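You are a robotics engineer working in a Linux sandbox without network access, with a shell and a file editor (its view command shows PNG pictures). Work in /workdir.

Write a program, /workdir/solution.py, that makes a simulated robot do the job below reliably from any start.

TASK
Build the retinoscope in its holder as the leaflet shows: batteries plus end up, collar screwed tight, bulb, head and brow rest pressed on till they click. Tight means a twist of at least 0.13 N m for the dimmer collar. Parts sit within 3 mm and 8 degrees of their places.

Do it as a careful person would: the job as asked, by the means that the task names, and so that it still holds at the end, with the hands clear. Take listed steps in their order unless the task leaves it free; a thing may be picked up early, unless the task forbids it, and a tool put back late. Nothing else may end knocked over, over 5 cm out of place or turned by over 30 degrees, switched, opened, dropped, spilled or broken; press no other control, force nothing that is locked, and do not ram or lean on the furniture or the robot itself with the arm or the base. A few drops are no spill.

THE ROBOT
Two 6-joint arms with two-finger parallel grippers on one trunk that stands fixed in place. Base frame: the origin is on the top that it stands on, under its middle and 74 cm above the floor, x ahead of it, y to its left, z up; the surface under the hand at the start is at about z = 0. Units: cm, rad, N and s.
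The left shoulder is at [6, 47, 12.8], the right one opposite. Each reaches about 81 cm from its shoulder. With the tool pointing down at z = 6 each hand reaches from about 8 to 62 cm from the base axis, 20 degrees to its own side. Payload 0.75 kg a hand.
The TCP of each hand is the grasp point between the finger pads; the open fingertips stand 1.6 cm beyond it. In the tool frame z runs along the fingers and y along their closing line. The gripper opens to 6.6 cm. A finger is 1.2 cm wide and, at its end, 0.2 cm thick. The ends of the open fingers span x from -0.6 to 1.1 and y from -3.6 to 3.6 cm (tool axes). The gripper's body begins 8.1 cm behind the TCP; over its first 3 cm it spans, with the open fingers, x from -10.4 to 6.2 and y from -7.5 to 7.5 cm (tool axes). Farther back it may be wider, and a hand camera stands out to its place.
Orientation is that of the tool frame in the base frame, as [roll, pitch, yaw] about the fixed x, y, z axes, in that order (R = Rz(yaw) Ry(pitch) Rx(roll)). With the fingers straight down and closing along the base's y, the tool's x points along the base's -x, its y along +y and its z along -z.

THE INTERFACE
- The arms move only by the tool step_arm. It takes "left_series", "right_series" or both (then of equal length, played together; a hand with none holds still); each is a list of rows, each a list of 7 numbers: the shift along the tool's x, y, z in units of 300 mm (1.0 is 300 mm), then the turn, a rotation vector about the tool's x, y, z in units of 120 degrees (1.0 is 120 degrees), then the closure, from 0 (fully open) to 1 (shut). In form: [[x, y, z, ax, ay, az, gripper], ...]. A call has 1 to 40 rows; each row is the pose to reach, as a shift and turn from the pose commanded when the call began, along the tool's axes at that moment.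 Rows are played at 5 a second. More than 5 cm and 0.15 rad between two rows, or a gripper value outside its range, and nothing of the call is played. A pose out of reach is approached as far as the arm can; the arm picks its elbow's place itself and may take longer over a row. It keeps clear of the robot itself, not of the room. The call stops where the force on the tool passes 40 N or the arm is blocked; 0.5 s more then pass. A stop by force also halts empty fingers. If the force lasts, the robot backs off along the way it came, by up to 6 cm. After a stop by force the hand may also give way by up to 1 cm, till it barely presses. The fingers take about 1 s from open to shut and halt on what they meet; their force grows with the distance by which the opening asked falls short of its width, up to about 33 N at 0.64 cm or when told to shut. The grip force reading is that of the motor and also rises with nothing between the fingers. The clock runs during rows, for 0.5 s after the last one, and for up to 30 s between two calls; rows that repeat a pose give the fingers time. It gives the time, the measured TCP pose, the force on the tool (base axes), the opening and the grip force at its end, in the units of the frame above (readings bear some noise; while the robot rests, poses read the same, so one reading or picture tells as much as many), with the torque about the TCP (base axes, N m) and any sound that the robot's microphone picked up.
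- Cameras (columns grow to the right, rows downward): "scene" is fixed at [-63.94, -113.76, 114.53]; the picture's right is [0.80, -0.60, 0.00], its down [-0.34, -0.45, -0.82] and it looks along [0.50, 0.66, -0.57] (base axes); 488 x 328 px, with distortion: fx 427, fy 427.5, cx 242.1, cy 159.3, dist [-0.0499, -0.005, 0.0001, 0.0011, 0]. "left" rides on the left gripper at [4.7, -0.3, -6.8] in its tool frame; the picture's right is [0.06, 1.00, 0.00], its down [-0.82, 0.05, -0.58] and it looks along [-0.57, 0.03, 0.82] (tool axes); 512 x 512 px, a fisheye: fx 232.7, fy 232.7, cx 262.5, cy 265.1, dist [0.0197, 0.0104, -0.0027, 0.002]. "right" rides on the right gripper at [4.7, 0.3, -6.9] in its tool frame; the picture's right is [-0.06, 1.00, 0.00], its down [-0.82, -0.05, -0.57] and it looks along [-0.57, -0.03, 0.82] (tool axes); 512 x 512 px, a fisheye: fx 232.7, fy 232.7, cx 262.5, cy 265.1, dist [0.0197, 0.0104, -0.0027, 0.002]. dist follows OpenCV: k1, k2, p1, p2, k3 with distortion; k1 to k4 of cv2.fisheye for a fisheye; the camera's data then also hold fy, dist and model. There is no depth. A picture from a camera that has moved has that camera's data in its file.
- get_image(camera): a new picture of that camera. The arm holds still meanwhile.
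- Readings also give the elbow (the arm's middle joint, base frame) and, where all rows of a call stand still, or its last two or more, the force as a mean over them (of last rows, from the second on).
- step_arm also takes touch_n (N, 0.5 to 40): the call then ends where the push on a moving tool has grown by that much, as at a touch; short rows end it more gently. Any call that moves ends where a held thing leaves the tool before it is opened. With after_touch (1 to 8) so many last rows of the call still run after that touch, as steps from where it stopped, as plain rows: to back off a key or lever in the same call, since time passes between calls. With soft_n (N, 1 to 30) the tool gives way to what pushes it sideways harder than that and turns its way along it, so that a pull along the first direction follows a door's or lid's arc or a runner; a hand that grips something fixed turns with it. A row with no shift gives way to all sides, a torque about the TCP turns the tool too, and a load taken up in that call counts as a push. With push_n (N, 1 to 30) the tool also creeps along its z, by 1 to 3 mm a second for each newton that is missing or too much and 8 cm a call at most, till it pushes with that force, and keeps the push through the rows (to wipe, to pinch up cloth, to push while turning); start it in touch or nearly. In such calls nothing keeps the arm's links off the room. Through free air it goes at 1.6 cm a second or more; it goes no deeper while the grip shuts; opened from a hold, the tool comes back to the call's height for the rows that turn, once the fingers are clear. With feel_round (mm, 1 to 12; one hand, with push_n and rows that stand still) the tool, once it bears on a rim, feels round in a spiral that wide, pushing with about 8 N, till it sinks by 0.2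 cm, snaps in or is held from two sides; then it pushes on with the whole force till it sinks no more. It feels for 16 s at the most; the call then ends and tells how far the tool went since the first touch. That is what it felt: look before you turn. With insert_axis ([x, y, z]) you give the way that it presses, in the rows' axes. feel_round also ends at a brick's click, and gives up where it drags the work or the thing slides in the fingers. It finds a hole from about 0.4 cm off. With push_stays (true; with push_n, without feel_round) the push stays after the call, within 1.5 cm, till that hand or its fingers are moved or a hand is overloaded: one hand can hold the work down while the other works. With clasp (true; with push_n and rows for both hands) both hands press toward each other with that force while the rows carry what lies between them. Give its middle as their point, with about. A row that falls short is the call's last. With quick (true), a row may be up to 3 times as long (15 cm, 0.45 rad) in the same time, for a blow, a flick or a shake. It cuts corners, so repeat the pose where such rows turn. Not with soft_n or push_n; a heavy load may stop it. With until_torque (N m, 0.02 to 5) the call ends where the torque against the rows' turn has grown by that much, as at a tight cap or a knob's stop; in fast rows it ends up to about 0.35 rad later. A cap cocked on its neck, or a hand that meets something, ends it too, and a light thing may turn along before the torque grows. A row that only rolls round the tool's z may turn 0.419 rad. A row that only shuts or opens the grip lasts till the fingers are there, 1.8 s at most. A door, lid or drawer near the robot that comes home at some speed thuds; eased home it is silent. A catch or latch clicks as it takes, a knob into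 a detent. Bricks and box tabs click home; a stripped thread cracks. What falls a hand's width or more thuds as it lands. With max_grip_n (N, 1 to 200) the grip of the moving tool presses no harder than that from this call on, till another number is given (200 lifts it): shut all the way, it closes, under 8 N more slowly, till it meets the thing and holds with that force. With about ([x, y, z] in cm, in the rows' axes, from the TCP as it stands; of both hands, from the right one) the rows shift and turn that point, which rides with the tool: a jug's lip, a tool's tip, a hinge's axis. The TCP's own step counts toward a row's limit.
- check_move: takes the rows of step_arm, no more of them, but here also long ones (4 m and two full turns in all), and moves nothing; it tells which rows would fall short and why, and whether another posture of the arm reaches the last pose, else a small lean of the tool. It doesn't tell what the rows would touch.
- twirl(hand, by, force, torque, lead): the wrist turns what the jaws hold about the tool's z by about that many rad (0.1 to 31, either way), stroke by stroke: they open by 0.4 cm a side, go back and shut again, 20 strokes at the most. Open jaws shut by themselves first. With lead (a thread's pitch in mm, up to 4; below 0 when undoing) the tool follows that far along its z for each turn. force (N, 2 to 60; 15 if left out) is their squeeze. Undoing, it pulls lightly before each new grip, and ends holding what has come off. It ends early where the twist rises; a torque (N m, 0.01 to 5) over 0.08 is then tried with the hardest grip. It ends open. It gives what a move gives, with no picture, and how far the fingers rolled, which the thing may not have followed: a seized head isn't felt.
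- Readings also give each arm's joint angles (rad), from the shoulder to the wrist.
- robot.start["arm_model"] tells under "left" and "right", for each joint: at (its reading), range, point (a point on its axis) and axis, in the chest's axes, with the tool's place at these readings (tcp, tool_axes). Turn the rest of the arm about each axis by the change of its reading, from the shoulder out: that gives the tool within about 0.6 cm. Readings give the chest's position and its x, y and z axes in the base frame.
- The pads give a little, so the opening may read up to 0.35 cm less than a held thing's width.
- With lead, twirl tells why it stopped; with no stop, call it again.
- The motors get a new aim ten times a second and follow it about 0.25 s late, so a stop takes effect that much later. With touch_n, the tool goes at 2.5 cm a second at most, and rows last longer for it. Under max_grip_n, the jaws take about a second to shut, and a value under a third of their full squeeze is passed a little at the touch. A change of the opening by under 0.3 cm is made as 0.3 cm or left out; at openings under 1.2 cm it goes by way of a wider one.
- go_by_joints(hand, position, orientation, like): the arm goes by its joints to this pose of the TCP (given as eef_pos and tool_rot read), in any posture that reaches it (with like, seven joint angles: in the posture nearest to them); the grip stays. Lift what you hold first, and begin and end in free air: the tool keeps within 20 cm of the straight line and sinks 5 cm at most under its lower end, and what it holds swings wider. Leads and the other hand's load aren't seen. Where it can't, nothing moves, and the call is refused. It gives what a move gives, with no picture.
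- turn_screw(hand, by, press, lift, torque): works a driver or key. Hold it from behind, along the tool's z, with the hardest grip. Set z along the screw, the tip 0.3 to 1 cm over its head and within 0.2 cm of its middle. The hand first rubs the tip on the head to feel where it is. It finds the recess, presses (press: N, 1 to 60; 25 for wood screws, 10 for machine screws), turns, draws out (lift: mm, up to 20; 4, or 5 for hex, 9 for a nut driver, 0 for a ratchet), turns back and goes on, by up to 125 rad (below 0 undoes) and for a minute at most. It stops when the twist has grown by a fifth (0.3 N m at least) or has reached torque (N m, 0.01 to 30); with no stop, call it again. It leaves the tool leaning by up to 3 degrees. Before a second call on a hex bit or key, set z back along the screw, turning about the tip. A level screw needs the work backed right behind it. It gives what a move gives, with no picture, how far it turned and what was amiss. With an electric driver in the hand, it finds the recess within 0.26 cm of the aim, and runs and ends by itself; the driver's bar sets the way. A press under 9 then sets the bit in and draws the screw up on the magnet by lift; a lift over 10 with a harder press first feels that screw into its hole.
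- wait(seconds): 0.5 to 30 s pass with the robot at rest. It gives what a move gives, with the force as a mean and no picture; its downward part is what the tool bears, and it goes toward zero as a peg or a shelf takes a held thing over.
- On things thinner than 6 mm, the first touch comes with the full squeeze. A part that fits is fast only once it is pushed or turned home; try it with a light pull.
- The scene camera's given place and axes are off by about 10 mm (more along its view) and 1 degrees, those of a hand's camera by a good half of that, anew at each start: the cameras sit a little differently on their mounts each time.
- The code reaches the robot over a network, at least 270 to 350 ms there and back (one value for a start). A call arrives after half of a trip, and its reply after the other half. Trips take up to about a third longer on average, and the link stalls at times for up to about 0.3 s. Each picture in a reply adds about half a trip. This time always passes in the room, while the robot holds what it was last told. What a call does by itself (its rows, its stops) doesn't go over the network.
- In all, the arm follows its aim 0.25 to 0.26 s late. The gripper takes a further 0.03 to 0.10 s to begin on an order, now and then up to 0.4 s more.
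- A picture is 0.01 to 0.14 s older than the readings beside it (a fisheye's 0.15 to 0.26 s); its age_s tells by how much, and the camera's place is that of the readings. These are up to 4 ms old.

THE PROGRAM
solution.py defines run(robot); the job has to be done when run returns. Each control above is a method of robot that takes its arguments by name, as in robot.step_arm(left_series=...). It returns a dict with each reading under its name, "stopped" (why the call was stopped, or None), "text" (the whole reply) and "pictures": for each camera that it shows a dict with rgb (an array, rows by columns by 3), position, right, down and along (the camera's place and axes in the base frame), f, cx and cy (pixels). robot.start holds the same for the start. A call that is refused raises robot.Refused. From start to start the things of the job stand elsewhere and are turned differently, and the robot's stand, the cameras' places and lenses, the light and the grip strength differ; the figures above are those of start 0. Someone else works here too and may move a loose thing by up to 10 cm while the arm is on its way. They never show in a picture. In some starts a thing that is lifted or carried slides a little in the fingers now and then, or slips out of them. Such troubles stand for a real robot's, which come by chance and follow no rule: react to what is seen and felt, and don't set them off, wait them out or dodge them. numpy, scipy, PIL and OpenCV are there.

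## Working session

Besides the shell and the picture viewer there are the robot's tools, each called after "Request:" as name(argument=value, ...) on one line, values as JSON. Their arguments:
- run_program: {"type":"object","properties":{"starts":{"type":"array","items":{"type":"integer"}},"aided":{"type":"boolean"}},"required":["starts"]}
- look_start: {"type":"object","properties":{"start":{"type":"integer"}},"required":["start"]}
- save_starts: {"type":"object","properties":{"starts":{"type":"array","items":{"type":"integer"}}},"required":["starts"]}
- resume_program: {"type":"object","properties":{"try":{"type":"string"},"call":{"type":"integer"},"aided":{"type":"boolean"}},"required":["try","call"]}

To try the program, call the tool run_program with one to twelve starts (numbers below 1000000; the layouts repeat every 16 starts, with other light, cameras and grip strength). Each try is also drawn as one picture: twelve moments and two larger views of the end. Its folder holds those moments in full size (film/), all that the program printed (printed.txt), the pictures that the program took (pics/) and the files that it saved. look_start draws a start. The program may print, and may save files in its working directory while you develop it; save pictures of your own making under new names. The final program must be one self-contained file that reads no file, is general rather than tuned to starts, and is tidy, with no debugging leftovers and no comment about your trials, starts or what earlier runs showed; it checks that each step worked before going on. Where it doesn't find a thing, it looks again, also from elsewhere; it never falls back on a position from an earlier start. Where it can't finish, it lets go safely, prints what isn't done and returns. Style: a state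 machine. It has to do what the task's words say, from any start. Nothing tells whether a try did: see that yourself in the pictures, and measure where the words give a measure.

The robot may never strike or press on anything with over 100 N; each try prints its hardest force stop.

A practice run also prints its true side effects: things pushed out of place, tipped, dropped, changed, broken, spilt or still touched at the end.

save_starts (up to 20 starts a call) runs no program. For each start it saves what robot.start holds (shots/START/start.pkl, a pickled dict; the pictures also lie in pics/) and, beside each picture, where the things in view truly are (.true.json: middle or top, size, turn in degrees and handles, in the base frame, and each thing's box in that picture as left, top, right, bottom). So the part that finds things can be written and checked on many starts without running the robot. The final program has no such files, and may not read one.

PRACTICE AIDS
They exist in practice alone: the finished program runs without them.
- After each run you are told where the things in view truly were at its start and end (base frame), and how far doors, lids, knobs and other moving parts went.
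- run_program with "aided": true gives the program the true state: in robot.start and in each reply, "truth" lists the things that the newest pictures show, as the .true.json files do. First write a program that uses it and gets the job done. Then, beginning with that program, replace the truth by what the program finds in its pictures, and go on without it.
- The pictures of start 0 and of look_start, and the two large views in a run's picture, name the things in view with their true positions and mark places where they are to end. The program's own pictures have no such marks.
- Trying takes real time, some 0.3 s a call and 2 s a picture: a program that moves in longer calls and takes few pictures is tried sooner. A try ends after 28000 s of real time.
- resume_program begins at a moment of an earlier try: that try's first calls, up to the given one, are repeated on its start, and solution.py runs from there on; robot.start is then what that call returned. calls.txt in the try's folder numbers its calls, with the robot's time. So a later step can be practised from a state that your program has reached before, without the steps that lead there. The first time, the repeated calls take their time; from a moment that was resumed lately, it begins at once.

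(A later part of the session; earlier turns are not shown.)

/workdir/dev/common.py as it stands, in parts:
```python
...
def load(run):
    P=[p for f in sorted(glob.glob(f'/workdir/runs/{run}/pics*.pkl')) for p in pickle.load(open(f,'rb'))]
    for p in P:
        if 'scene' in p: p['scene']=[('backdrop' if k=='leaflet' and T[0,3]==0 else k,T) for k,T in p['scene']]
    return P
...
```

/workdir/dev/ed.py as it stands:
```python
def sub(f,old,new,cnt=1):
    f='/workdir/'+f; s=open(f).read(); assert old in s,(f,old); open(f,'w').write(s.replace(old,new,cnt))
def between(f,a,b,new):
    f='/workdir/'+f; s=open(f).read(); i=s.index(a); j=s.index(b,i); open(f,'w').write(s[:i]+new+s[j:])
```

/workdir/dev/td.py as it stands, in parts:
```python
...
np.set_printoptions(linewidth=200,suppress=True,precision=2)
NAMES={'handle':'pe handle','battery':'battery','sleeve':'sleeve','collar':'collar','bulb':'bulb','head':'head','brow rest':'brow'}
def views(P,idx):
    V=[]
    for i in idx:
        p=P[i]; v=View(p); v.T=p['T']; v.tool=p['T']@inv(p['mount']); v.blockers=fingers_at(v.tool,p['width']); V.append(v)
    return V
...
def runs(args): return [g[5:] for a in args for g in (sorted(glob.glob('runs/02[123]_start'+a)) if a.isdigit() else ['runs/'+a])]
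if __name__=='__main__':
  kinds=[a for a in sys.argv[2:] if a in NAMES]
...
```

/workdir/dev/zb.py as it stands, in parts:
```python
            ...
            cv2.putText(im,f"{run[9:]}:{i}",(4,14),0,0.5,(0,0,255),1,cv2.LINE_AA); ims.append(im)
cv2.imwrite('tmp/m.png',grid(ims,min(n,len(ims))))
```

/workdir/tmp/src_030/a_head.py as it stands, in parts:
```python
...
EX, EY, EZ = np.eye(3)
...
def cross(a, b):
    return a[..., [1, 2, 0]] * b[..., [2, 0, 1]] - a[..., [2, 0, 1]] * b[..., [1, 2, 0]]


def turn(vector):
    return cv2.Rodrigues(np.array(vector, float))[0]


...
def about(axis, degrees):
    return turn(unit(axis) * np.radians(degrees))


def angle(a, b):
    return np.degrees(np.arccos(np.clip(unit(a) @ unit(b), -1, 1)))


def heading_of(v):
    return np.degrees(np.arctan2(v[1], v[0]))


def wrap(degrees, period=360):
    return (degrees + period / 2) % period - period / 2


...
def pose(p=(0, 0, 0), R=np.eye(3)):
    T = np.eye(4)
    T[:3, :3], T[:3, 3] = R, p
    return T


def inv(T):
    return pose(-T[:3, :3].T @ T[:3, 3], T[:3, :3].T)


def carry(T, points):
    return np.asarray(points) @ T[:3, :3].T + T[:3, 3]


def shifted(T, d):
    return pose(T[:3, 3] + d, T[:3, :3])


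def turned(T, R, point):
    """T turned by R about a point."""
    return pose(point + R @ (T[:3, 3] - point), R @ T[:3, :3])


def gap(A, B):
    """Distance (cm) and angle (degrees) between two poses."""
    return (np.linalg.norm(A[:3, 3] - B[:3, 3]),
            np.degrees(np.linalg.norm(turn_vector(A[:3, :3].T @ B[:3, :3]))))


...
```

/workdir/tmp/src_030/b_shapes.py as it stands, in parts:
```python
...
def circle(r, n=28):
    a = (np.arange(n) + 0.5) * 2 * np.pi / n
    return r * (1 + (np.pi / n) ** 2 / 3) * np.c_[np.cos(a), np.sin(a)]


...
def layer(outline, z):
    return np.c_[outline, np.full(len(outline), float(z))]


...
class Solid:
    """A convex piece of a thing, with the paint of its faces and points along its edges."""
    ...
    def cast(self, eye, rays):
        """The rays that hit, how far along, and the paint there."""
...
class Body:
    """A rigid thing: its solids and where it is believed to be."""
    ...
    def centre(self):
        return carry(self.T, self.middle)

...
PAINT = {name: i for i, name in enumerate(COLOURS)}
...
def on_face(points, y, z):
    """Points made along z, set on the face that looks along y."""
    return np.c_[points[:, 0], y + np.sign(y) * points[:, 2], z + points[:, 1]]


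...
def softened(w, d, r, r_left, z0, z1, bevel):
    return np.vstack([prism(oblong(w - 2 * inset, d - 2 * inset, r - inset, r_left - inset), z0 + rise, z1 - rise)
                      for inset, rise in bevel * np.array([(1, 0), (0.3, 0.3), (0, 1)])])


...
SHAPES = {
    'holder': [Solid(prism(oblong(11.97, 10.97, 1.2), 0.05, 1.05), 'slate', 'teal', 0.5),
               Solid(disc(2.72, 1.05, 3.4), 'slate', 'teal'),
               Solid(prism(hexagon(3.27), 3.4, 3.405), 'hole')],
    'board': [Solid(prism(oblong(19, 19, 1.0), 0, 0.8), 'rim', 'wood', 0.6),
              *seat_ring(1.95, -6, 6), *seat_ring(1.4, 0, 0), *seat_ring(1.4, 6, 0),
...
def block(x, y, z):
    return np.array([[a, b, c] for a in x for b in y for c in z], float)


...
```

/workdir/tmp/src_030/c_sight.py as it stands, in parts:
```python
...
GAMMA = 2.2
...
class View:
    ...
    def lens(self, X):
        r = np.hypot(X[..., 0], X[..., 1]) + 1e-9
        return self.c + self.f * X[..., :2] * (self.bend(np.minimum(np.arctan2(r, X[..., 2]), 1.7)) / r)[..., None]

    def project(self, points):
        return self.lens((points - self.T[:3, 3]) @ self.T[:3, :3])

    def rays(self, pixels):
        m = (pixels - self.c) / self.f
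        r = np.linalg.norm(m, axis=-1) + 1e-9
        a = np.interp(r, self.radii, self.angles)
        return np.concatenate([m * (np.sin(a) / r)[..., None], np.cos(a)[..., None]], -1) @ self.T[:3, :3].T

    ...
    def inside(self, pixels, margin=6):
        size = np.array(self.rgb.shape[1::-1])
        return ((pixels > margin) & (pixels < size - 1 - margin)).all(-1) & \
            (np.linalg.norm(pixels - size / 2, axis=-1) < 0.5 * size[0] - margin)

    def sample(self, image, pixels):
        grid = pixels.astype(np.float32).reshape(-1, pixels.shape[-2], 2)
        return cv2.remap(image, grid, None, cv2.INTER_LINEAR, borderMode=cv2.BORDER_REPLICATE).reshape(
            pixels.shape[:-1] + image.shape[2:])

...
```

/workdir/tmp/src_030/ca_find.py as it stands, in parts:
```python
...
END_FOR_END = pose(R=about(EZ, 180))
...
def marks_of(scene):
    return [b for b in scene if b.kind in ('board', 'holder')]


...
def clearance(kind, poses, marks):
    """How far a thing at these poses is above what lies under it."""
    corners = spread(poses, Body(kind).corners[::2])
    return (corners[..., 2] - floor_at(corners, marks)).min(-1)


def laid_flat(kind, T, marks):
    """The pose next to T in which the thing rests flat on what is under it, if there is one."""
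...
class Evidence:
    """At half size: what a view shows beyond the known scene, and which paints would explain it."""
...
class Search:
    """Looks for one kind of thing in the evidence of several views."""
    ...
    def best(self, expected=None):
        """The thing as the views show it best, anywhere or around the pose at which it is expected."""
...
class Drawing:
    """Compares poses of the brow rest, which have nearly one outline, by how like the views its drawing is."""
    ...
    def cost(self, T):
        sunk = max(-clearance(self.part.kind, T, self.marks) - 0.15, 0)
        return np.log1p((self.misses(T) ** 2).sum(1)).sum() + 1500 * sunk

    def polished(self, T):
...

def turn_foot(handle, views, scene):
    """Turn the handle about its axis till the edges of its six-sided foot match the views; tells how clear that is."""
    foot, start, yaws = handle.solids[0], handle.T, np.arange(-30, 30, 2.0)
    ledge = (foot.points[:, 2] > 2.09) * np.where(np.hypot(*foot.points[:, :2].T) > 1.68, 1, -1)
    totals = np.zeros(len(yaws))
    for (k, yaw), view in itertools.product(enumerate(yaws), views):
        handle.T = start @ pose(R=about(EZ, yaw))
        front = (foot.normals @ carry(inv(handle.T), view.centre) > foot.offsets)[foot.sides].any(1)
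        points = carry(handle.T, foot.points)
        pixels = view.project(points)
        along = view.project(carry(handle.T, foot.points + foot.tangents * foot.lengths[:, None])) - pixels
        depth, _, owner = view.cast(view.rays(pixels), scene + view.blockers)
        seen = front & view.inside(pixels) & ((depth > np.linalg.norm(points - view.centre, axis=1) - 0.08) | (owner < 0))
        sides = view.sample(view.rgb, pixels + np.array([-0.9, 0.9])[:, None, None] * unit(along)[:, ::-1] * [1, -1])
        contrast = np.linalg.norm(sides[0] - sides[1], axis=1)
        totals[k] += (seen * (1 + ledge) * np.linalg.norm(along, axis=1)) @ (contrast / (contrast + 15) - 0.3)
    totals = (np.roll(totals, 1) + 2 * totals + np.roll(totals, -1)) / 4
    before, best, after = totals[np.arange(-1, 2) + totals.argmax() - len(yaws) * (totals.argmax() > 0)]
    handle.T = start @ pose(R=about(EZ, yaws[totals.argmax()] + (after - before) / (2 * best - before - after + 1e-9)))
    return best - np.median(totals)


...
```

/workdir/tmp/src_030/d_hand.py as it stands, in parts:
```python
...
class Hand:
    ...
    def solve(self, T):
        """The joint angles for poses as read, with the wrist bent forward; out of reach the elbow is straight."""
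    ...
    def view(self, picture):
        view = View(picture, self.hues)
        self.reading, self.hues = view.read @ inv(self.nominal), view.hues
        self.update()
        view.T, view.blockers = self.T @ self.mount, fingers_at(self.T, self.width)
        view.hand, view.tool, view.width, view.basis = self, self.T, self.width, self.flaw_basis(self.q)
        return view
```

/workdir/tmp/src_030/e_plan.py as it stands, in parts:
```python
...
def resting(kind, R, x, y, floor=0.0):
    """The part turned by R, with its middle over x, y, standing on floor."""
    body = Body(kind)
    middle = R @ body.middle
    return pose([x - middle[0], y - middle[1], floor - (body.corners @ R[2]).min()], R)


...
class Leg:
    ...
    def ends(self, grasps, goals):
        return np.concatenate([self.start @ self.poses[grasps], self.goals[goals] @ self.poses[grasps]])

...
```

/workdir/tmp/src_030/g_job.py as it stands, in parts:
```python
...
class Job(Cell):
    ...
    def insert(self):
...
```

```bash
cd /workdir; export OMP_NUM_THREADS=1 OPENBLAS_NUM_THREADS=1; cat > dev/mkends.py <<'EOF'
"""collect single views of the brow rest with the true end direction"""
from td import *
C=[]
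for run in sorted(r[5:] for r in glob.glob('runs/0[2-9]?_start*') if glob.glob(r+'/pics*.pkl') and r[5:8]>='021'):
    try: P=load(run)
    except Exception as e: continue
    for i,p in enumerate(P):
        t=p.get('target')
        if t is None or p['scene'][t][0]!='brow rest' or p['tag'].startswith(('carry','insert','search')): continue
        if run<'024' and i%2==0 and False: continue
        b=Body(*p['scene'][t]); o=[o for o in p['truth'] or [] if 'brow' in o['name']]
        if not o: continue
        o=o[0]
        if np.linalg.norm(b.centre-o['centre'])>1.0 or abs(angle(b.axis,EZ)-o['tilt'])>12: continue
        d=wrap(heading_of(b.T[:3,0])-o['yaw'])
        if 12<abs(d)<168: continue
        q=dict(p); q['scene']=list(p['scene'])
        if abs(d)>90: q['scene'][t]=('brow rest',b.T@END_FOR_END)
        C.append(dict(name='%s:%d'%(run.replace('start',''),i),p=q,tag=p['tag'].split()[0],tilt=o['tilt'],z=b.centre[2]))
pickle.dump(C,open('tmp/ends.pkl','wb')); print(len(C),os.path.getsize('tmp/ends.pkl')/1e6)
import collections; print(collections.Counter((c['tag'],round(c['tilt']/90),c['z']>10) for c in C))
EOF
python dev/mkends.py
```

```text
141 111.944707
Counter({('check', 0, np.True_): 44, ('locate', 1, np.False_): 30, ('inspect', 1, np.False_): 20, ('pick', 1, np.False_): 15, ('press', 0, np.True_): 11, ('locate', 0, np.False_): 8, ('inspect', 0, np.False_): 6, ('pick', 0, np.False_): 4, ('locate', 2, np.False_): 2, ('pick', 2, np.False_): 1})
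```

```bash
cd /workdir; export OMP_NUM_THREADS=1 OPENBLAS_NUM_THREADS=1; cat > dev/tends2.py <<'EOF'
from td import *
C=pickle.load(open('tmp/ends.pkl','rb'))
def lead_n(D,n,T=None):
    poses=[D.part.T,D.part.T@END_FOR_END]
    for _ in range(n): poses=[D.polished(T) for T in poses]
    return D.cost(poses[1])-D.cost(poses[0]),poses
class Patch2(Patch):
    margin=0.22
    def __init__(self,view,part,scene):
        scale=view.f[0]/np.linalg.norm(part.centre-view.centre)
        grid=np.mgrid[-3.3*scale:3.3*scale:0.5,-3.3*scale:3.3*scale:0.5].T+view.project(part.centre)
        self.view,self.shape,self.rays=view,grid.shape[:2],view.rays(grid).reshape(-1,3)
        self.depth,self.paint,_=view.cast(self.rays,scene+view.blockers)
        around=Body('around',part.T,[Solid(softened(4.38,1.41,0.36,0.36,0.6,1.8,0.22),'grey',spacing=9),SHAPES['brow rest'][0]])
        d,_,o=view.cast(self.rays,[around])
        own=((o==0)&(d<self.depth+0.1)).reshape(self.shape)[::2,::2]
        far=cv2.distanceTransform((~own).astype(np.uint8),cv2.DIST_L2,3)
        seen=view.sample(view.rgb,grid)[::2,::2]+5.0
        hole=(far<self.hole).astype(np.uint8)
        behind=cv2.inpaint(np.clip(seen,0,255).astype(np.uint8),hole,2,cv2.INPAINT_TELEA).astype(np.float32)
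        self.keep=view.inside(grid)[::2,::2]&(far<self.band)
        self.seen=seen[self.keep]; self.behind=(behind[self.keep]/150)**GAMMA; self.full=seen; self.bfull=behind
    hole,band=3.5,3.0
    def misses(self,part):
        depth,paint,owner=self.view.cast(self.rays,[part])
        own=(owner==0)&(depth<self.depth+0.1)
        points=self.view.centre+self.rays*np.where(own,depth,np.minimum(self.depth,99))[:,None]
        normals=unit(cross(*np.gradient(points.reshape(*self.shape,3),axis=(0,1)))).reshape(-1,3)
        albedo=own*np.where(paint==PAINT['steel'],1.3,1)
        terms=np.c_[own,albedo[:,None]*np.c_[own,normals,normals[:,2:]**[2,3]]]
        terms=cv2.GaussianBlur(np.float32(terms).reshape(*self.shape,-1),(0,0),self.blur)[::2,::2][self.keep]
        rest=(1-terms[:,:1])*self.behind; terms=terms[:,1:]
        weighted=terms*(150/self.seen.mean(1,keepdims=True))**GAMMA
        light=np.linalg.solve(weighted.T@terms+0.01*np.eye(terms.shape[1]),weighted.T@((self.seen/150)**GAMMA-rest))
        return (150*np.maximum(terms@light+rest,0)**(1/GAMMA)-self.seen)/self.unit
    blur,unit=2.8,20
def drawing(b,V,B,cls):
    D=Drawing.__new__(Drawing); D.part,D.marks=b,marks_of(B); D.patches=[cls(v,b,B) for v in V]; return D
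def case(c):
    p=c['p']; B=[Body(*b) for b in p['scene']]; b=B.pop(p['target']); return b,views([p],[0]),B
def report(R):
    R=np.array(R,float)
    for name,sel in (('mounted',lambda c:c['tag']=='check'),('press',lambda c:c['tag']=='press'),('lying',lambda c:c['z']<10 and 45<c['tilt']<135 and c['tag']!='pick'),('standing',lambda c:c['z']<10 and not 45<c['tilt']<135 and c['tag']!='pick'),('pick',lambda c:c['tag']=='pick')):
        r=R[[sel(c) for c in C]]
        print('%-9s'%name,len(r),*['| %5.0f sd %4.0f wrong %2d min %4.0f'%(x.mean(),x.std(),(x<0).sum(),x.min()) for x in r.T])
def par(f):
    import multiprocessing as mp
    with mp.Pool(2) as pool: return pool.map(f,C)
def f(c):
    b,V,B=case(c); D=drawing(b,V,B,Patch); E=drawing(b,V,B,Patch2)
    return lead_n(D,3)[0],lead_n(D,7)[0],lead_n(E,3)[0],lead_n(E,7)[0]
if __name__=='__main__':
    t=time.time(); R=par(f); report(R); print(time.time()-t)
EOF
python dev/tends2.py
```

```text
mounted   44 |    74 sd   47 wrong  2 min  -40 |    60 sd   52 wrong  5 min  -71 |    47 sd   60 wrong  6 min -143 |    49 sd   76 wrong  7 min -186
press     11 |    46 sd   41 wrong  2 min  -38 |    41 sd   30 wrong  2 min  -21 |    50 sd   29 wrong  0 min    6 |    47 sd   26 wrong  1 min   -5
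lying     50 |    43 sd   92 wrong 15 min -207 |    25 sd  159 wrong 17 min -412 |    52 sd   59 wrong  7 min  -95 |    43 sd   92 wrong  9 min -334
standing  16 |    61 sd   28 wrong  0 min   14 |    42 sd   75 wrong  3 min -129 |    63 sd   42 wrong  1 min   -9 |    47 sd   57 wrong  2 min -109
pick      20 |    60 sd  161 wrong  2 min -545 |     8 sd  174 wrong  5 min -680 |    69 sd   58 wrong  2 min  -46 |    64 sd   64 wrong  2 min  -83
506.73647475242615
```

```bash
cd /workdir; export OMP_NUM_THREADS=1 OPENBLAS_NUM_THREADS=1; cat > dev/tends3.py <<'EOF'
from tends2 import *
def linear(D,n=2):
    T=D.part.T; out=[]
    for _ in range(n):
        def moved(d): return shifted(turned(T,turn(d[3:]),carry(T,1.2*EZ)),d[:3])
        steps=np.diag([0.05]*3+[0.035]*3)
        a,b=D.misses(T),D.misses(T@END_FOR_END); miss=(a+b)/2
        J=np.array([(D.misses(moved(d))-D.misses(moved(-d)))/2 for d in steps]+[(a-b)/2]); x=np.zeros(7)
        for k in range(4):
            w=1/(1+((miss+np.tensordot(x,J,1))**2).sum(1,keepdims=True))
            H=(J*w).reshape(7,-1)@J.reshape(7,-1).T+np.eye(7)*1.0; cov=np.linalg.inv(H); x=-cov@((J*w).reshape(7,-1)@miss.ravel())
        T=moved(steps@x[:6]); out+=[4*x[6]/cov[6,6]]
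    return out+[100*x[6]]
def f(c):
    b,V,B=case(c); return linear(drawing(b,V,B,Patch))+linear(drawing(b,V,B,Patch2))
if __name__=='__main__':
    t=time.time(); R=par(f); report(R); print(time.time()-t); pickle.dump(R,open('tmp/R.pkl','wb'))
EOF
python dev/tends3.py
```

```text
mounted   44 |   184 sd  121 wrong  1 min  -81 |   200 sd  120 wrong  1 min  -23 |    92 sd   40 wrong  1 min  -12 |   141 sd  127 wrong  4 min -267 |   133 sd  152 wrong  4 min -402 |    76 sd   56 wrong  4 min  -54
press     11 |    71 sd   80 wrong  3 min  -92 |    87 sd   69 wrong  1 min  -76 |    51 sd   43 wrong  1 min  -39 |   109 sd   71 wrong  0 min   24 |   122 sd   73 wrong  0 min   55 |    68 sd   25 wrong  0 min   27
lying     50 |   101 sd  118 wrong  8 min -183 |   109 sd  107 wrong  9 min -133 |    57 sd   52 wrong  9 min  -52 |   116 sd  130 wrong  9 min -289 |   120 sd  140 wrong 10 min -316 |    54 sd   48 wrong 10 min  -73
standing  16 |   129 sd   90 wrong  1 min  -34 |   132 sd   82 wrong  0 min    6 |    80 sd   47 wrong  0 min    3 |   156 sd  137 wrong  1 min  -15 |   160 sd  130 wrong  2 min  -19 |    70 sd   48 wrong  2 min  -16
pick      20 |   113 sd  118 wrong  4 min  -86 |   127 sd  134 wrong  3 min -179 |    57 sd   58 wrong  3 min -122 |   117 sd  134 wrong  2 min  -71 |   142 sd  117 wrong  1 min  -65 |    58 sd   32 wrong  1 min  -33
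101.21042251586914
```

```bash
cd /workdir; export OMP_NUM_THREADS=1 OPENBLAS_NUM_THREADS=1; cat > dev/tends4.py <<'EOF'
from tends3 import *
pairs=[]; k=0
while k<len(C)-1:
    a,b=C[k],C[k+1]
    if a['tag']==b['tag'] and a['name'].split(':')[0]==b['name'].split(':')[0] and int(b['name'].split(':')[1])==int(a['name'].split(':')[1])+1: pairs.append((a,b)); k+=2
    else: k+=1
def g(ab):
    b,V,B=case(ab[1]); V=case(ab[0])[1]+V
    return linear(drawing(b,V,B,Patch))[-1],linear(drawing(b,V,B,Patch2))[-1]
import multiprocessing as mp
with mp.Pool(2) as pool: R=pool.map(g,pairs)
for name in ('check','lying','standing'):
    sel=[(p[0]['name'],r) for p,r in zip(pairs,R) if ('check' if p[0]['tag']=='check' else 'lying' if 45<p[0]['tilt']<135 else 'standing')==name]
    r=np.array([r for _,r in sel]); print(name,len(r),r.mean(0),r.std(0)); print(np.sort(r[:,0]).round()); print(np.sort(r[:,1]).round()); print([n for n,r in sel if r[0]<15])
EOF
python dev/tends4.py
```

```text
check 22 [89.91 69.26] [37.34 48.21]
[ 27.  35.  35.  43.  48.  51.  63.  71.  78.  86.  96.  98.  99. 112. 115. 118. 118. 134. 135. 136. 137. 143.]
[-10.   4.  11.  11.  30.  33.  36.  41.  49.  52.  53.  65.  70.  87.  88.  96. 115. 130. 131. 132. 149. 151.]
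[]
lying 25 [61.66 63.06] [49.47 30.88]
[-22. -10.  -8.  -4.   6.  11.  15.  34.  35.  50.  56.  68.  71.  72.  76.  84.  85.  87.  92.  94.  94. 116. 133. 151. 156.]
[ -0.  23.  25.  36.  39.  41.  41.  44.  47.  49.  51.  52.  54.  62.  63.  70.  76.  81.  89.  94.  94. 101. 105. 108. 134.]
['022_8:22', '023_13:22', '030_33:117', '030_39:78', '030_39:83', '030_40:86', '030_44:80']
standing 8 [89.24 72.2 ] [34.79 21.97]
[ 64.  64.  65.  67.  77. 101. 105. 172.]
[23. 58. 66. 75. 83. 85. 89. 97.]
[]
```

```bash
cd /workdir; export OMP_NUM_THREADS=1 OPENBLAS_NUM_THREADS=1; cp -r src tmp/src_pre031; python - <<'EOF'
import sys; sys.path.insert(0,'dev')
from ed import *
between('src/ca_find.py','    def cost(self, T):\n        sunk','def turn_foot','''    def polished(self, T):
        """What is left to miss next to T, the pose there, and how its ends look: 1 as drawn, -1 exchanged."""
        def moved(d):
            return shifted(turned(T, turn(0.035 * d[3:6]), carry(T, 1.2 * EZ)), 0.05 * d[:3])

        drawn, exchanged = self.misses(T), self.misses(T @ END_FOR_END)
        J = np.array([self.misses(moved(d)) - self.misses(moved(-d)) for d in np.eye(6)] + [drawn - exchanged]) / 2
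        left = miss = (drawn + exchanged) / 2
        for _ in range(4):
            weighted = (J / (1 + (left ** 2).sum(1, keepdims=True))).reshape(7, -1)
            step = -np.linalg.solve(weighted @ J.reshape(7, -1).T + np.eye(7), weighted @ miss.ravel())
            left = miss + np.tensordot(step, J, 1)
        sunk = max(-clearance(self.part.kind, moved(step), self.marks) - 0.15, 0)
        return np.log1p((left ** 2).sum(1)).sum() + 1500 * sunk, moved(step), step[6]

    def find_tab(self):
        """The pose with the tab on the side where it is."""
        poses = [self.part.T @ turned(pose(), about(EX, x), 1.2 * EZ) for x in (0, 90, 180, 270)]
        for count in (4, 4, 2):
            poses = [T for _, T, _ in sorted(map(self.polished, poses[:count]), key=lambda p: p[0])]
        flat = laid_flat(self.part.kind, poses[0], self.marks)
        return poses[0] if flat is None else flat

    def lead(self):
        return self.polished(self.polished(self.part.T)[1])[2]


''')
EOF
cat > dev/ttab.py <<'EOF'
from td import *
C=pickle.load(open('tmp/ends.pkl','rb')); pairs=[]; k=0
while k<len(C)-1:
    a,b=C[k],C[k+1]
    if a['tag']==b['tag']!='check' and a['name'].split(':')[0]==b['name'].split(':')[0] and int(b['name'].split(':')[1])==int(a['name'].split(':')[1])+1: pairs.append((a,b)); k+=2
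    else: k+=1
def g(ab):
    P=[c['p'] for c in ab]; B=[Body(*b) for b in P[1]['scene']]; b=B.pop(P[1]['target']); V=views(P,[0,1]); T0=b.T
    f=Search(b.kind,[Evidence(v,B) for v in V],B).best(shifted(T0,[0.3,-0.2,0])); t=time.time()
    T=Drawing(f,V,B).find_tab(); t=time.time()-t
    f.T=T if T[:3,0]@T0[:3,0]>0 else T@END_FOR_END
    o=[o for o in P[1]['truth'] if 'brow' in o['name']][0]
    return '%-10s t%3.0f/%3.0f dy%4.0f gap %.2f %3.0f lead %5.2f %.0fs'%(ab[0]['name'],angle(f.axis,EZ),o['tilt'],wrap(heading_of(f.T[:3,0])-o['yaw']),np.linalg.norm(f.centre-carry(T0,f.middle)),gap(f.T,T0)[1],Drawing(f,V,B).lead(),t)
import multiprocessing as mp
with mp.Pool(2) as pool: print('\n'.join(pool.map(g,pairs)))
EOF
python dev/ttab.py
```

```text
021_16:22  t 90/ 90 dy   0 gap 0.04   1 lead  1.31 10s
021_17:22  t 90/ 90 dy   0 gap 0.12   0 lead  0.60 9s
022_2:22   t 90/ 90 dy   1 gap 0.06   0 lead  1.67 8s
022_3:22   t  0/  0 dy  -0 gap 0.14   3 lead  0.65 9s
022_4:22   t 90/ 90 dy   1 gap 0.05   1 lead  0.49 7s
022_5:22   t  0/  0 dy   1 gap 0.15   1 lead  1.79 6s
022_7:22   t 90/ 90 dy  -0 gap 0.03   1 lead  0.68 7s
022_8:22   t 90/ 90 dy  -0 gap 0.03   0 lead -0.10 8s
023_10:22  t 90/ 90 dy   1 gap 0.13   4 lead  0.72 7s
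023_12:22  t 90/ 90 dy   1 gap 0.08   0 lead  0.79 8s
023_13:22  t 90/ 90 dy   1 gap 0.11   0 lead  0.13 8s
023_14:22  t  0/  0 dy  -1 gap 0.12   3 lead  0.48 7s
023_15:22  t 90/ 90 dy   1 gap 0.03   0 lead  0.94 8s
030_32:84  t 90/ 90 dy   0 gap 0.01   0 lead  0.81 8s
030_32:89  t 90/ 90 dy  -0 gap 0.01   0 lead  1.14 7s
030_33:117 t 90/ 90 dy   0 gap 0.03   0 lead  0.01 8s
030_33:122 t 90/ 90 dy  -2 gap 0.03   0 lead  0.25 4s
030_34:79  t 90/ 90 dy   2 gap 0.02   0 lead  0.82 7s
030_34:84  t 90/ 90 dy   1 gap 0.01   0 lead  0.89 6s
030_37:76  t  0/  0 dy   2 gap 0.04   0 lead  0.93 8s
030_39:78  t 90/ 90 dy  -1 gap 0.05   0 lead  0.25 7s
030_39:83  t 90/ 90 dy  -1 gap 0.01   0 lead  0.05 6s
030_40:86  t 90/ 90 dy  -0 gap 0.02   0 lead  0.11 7s
030_40:91  t  0/  0 dy  -1 gap 0.05   0 lead  0.67 7s
030_41:81  t180/180 dy   0 gap 0.01   0 lead  0.76 4s
030_41:86  t 90/ 90 dy  -0 gap 0.06   9 lead  0.51 7s
030_42:71  t 90/ 90 dy   1 gap 0.01   0 lead  0.99 8s
030_42:85  t  0/  0 dy   1 gap 0.07   0 lead  1.20 7s
030_43:81  t106/108 dy   1 gap 0.02   0 lead  1.49 8s
030_43:86  t 90/ 90 dy  -1 gap 0.01   0 lead  0.94 7s
030_44:75  t 90/ 90 dy   1 gap 0.02   0 lead  0.34 8s
030_44:80  t 90/ 90 dy   1 gap 0.04   0 lead -0.27 6s
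030_46:88  t  0/  0 dy  -1 gap 0.01   0 lead  0.70 8s
```

```bash
cd /workdir; export OMP_NUM_THREADS=1 OPENBLAS_NUM_THREADS=1; cat > dev/mkheads.py <<'EOF'
"""collect single views of the head with the true facing; rectified faces -> tmp/m.png"""
from td import *
C=[]
for run in sorted(r[5:] for r in glob.glob('runs/0[2-9]?_start*') if glob.glob(r+'/pics*.pkl') and r[5:8]>='021'):
    try: P=load(run)
    except Exception as e: continue
    for i,p in enumerate(P):
        t=p.get('target')
        if t is None or p['scene'][t][0]!='head' or p['tag'].startswith(('search')): continue
        b=Body(*p['scene'][t]); o=[o for o in p['truth'] or [] if 'head' in o['name']]
        if not o: continue
        o=o[0]
        if np.linalg.norm(b.centre-o['centre'])>1.0 or abs(angle(b.axis,EZ)-o['tilt'])>12: continue
        d=wrap(heading_of(b.T[:3,0])-o['yaw'])
        if 12<abs(d)<168 : continue
        q=dict(p); q['scene']=list(p['scene'])
        if abs(d)>90: q['scene'][t]=('head',b.T@END_FOR_END)
        C.append(dict(name='%s:%d'%(run.replace('start',''),i),p=q,tag=p['tag'].split()[0],tilt=o['tilt'],z=b.centre[2],flipped=abs(d)>90))
pickle.dump(C,open('tmp/heads.pkl','wb')); print(len(C),os.path.getsize('tmp/heads.pkl')/1e6)
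import collections; print(collections.Counter((c['tag'],round(c['tilt']/90),bool(c['z']>10)) for c in C)); print([c['name'] for c in C if c['flipped']])
ims=[]
for c in C:
    if c['tag'] not in ('check','locate','inspect'): continue
    p=c['p']; b=Body(*p['scene'][p['target']]); v=views([p],[0])[0]; eye=carry(inv(b.T),v.centre)-[0,0,4.9]; s=np.sign(eye[1])
    g=np.mgrid[-1.6:1.6:0.04,-1.6:1.6:0.04]; pts=np.dstack([g[1],np.full(g[0].shape,s*1.25),4.9-g[0]])
    im=np.clip(v.sample(v.rgb,v.project(carry(b.T,pts)))*1.6,0,255).astype(np.uint8)[:,:,::-1].copy()
    cv2.putText(im,'%s%d'%('S' if s>0 else 'B',angle(eye,s*EY)),(2,10),0,0.4,(0,255,255),1,cv2.LINE_AA); ims.append((angle(eye,s*EY),im))
ims=[im for _,im in sorted(ims,key=lambda t:t[0])]; print(len(ims))
cv2.imwrite('tmp/m.png',grid(ims,18))
EOF
python dev/mkheads.py
```

```text
185 146.879811
Counter({('check', 0, True): 48, ('locate', 1, False): 22, ('inspect', 1, False): 16, ('inspect', 0, False): 14, ('carry', 1, False): 14, ('locate', 0, False): 12, ('pick', 1, False): 11, ('carry', 0, True): 11, ('insert', 0, True): 11, ('press', 0, True): 11, ('carry', 0, False): 7, ('pick', 0, False): 6, ('straighten', 0, True): 2})
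['030_43:70', '030_43:71', '030_43:72', '030_43:73', '030_43:74', '030_43:75', '030_43:76', '030_43:77', '030_43:78', '030_43:79', '030_43:80']
112
```

View /workdir/tmp/m.png

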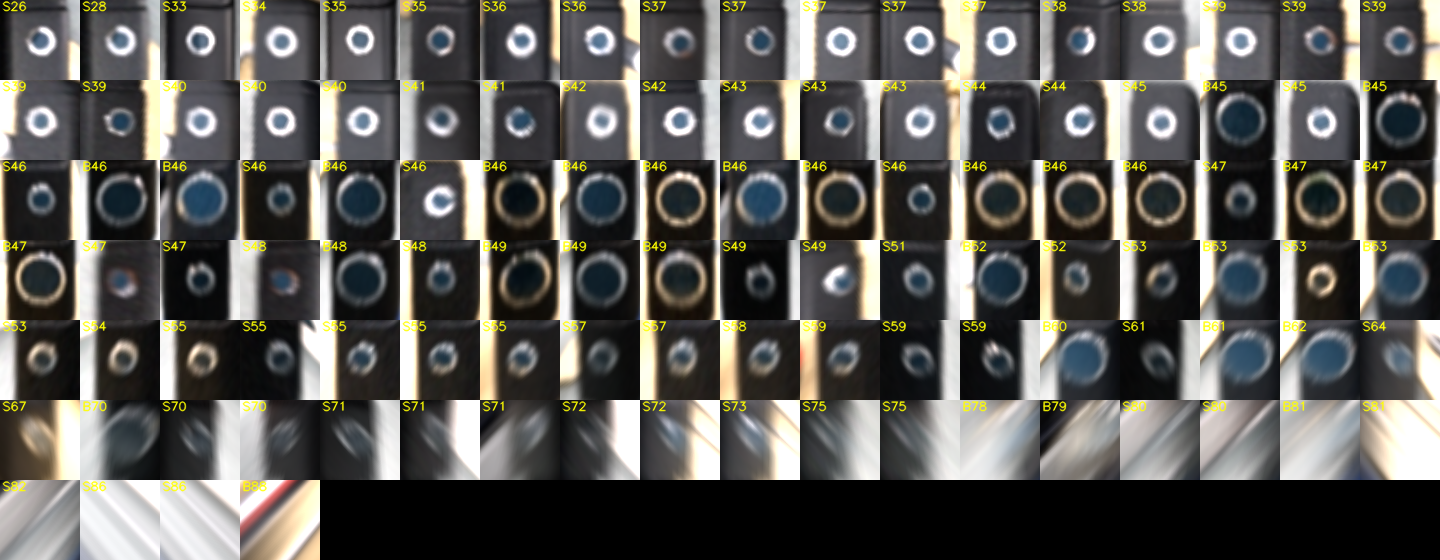

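```bash
cd /workdir; export OMP_NUM_THREADS=1 OPENBLAS_NUM_THREADS=1; python - <<'EOF'
import sys; sys.path.insert(0,'dev')
from ed import *
sub('src/ca_find.py','def turn_foot(','''def frontal(head, eye):
    """The cosine of the angle under which the eye sees the face with the peephole; below 0 it sees the lens."""
    return unit(carry(inv(head.T), eye) - 4.9 * EZ)[1]


def lens_lead(head, view, scene):
    """Above 0 if the bright ring on the face that the view shows is as large as it should be on that side."""
    cosine = frontal(head, view.centre)
    side, light = np.sign(cosine), []
    for radius in (0.43, 0.93):
        points = on_face(layer(circle(radius), 0), 1.25 * side, 4.9) + 0.1 * block(range(-2, 3), (0,), range(-2, 3))[:, None]
        pixels = view.project(carry(head.T, points))
        light.append(np.percentile(view.sample(view.rgb, pixels)[..., 0], 30, axis=1).max() + 12)
    seen = view.inside(pixels[12]) & (view.cast(view.rays(pixels[12]), [head] + scene + view.blockers)[2] == 0)
    return side * np.log(light[0] / light[1]) if abs(cosine) > 0.45 and seen.mean() > 0.8 else 0.0


def turn_foot(''')
EOF
cat > dev/tlens.py <<'EOF'
from td import *
C=pickle.load(open('tmp/heads.pkl','rb')); R=[]
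for c in C:
    p=c['p']; B=[Body(*b) for b in p['scene']]; b=B.pop(p['target']); v=views([p],[0])[0]
    l=lens_lead(b,v,B)
    if l: R.append((l,frontal(b,v.centre),c['tag'],c['name']))
print(len(R)); 
for r in sorted(R)[:16]: print('%.2f cos %.2f %s %s'%r)
print(np.percentile([r[0] for r in R if r[1]>0],[0,10,50,90]),np.percentile([r[0] for r in R if r[1]<0],[0,10,50,90]))
EOF
python dev/tlens.py
```

```text
136
0.01 cos 0.92 pick 030_40:72
0.13 cos 0.89 pick 030_32:70
0.16 cos 0.97 carry 030_40:73
0.22 cos 0.59 pick 030_41:72
0.33 cos 0.67 inspect 022_5:14
0.40 cos 0.96 carry 030_33:88
0.41 cos -0.47 check 030_34:77
0.42 cos -0.46 check 030_34:75
0.44 cos 0.67 locate 030_37:65
0.44 cos 0.74 carry 030_32:71
0.51 cos 0.96 carry 030_33:89
0.51 cos -0.49 check 030_34:72
0.53 cos 0.72 locate 030_33:107
0.53 cos 0.80 locate 030_33:90
0.53 cos 0.64 inspect 023_15:14
0.53 cos -0.52 insert 030_44:69
[0.01 0.53 0.92 1.34] [0.41 0.55 1.07 1.31]
```

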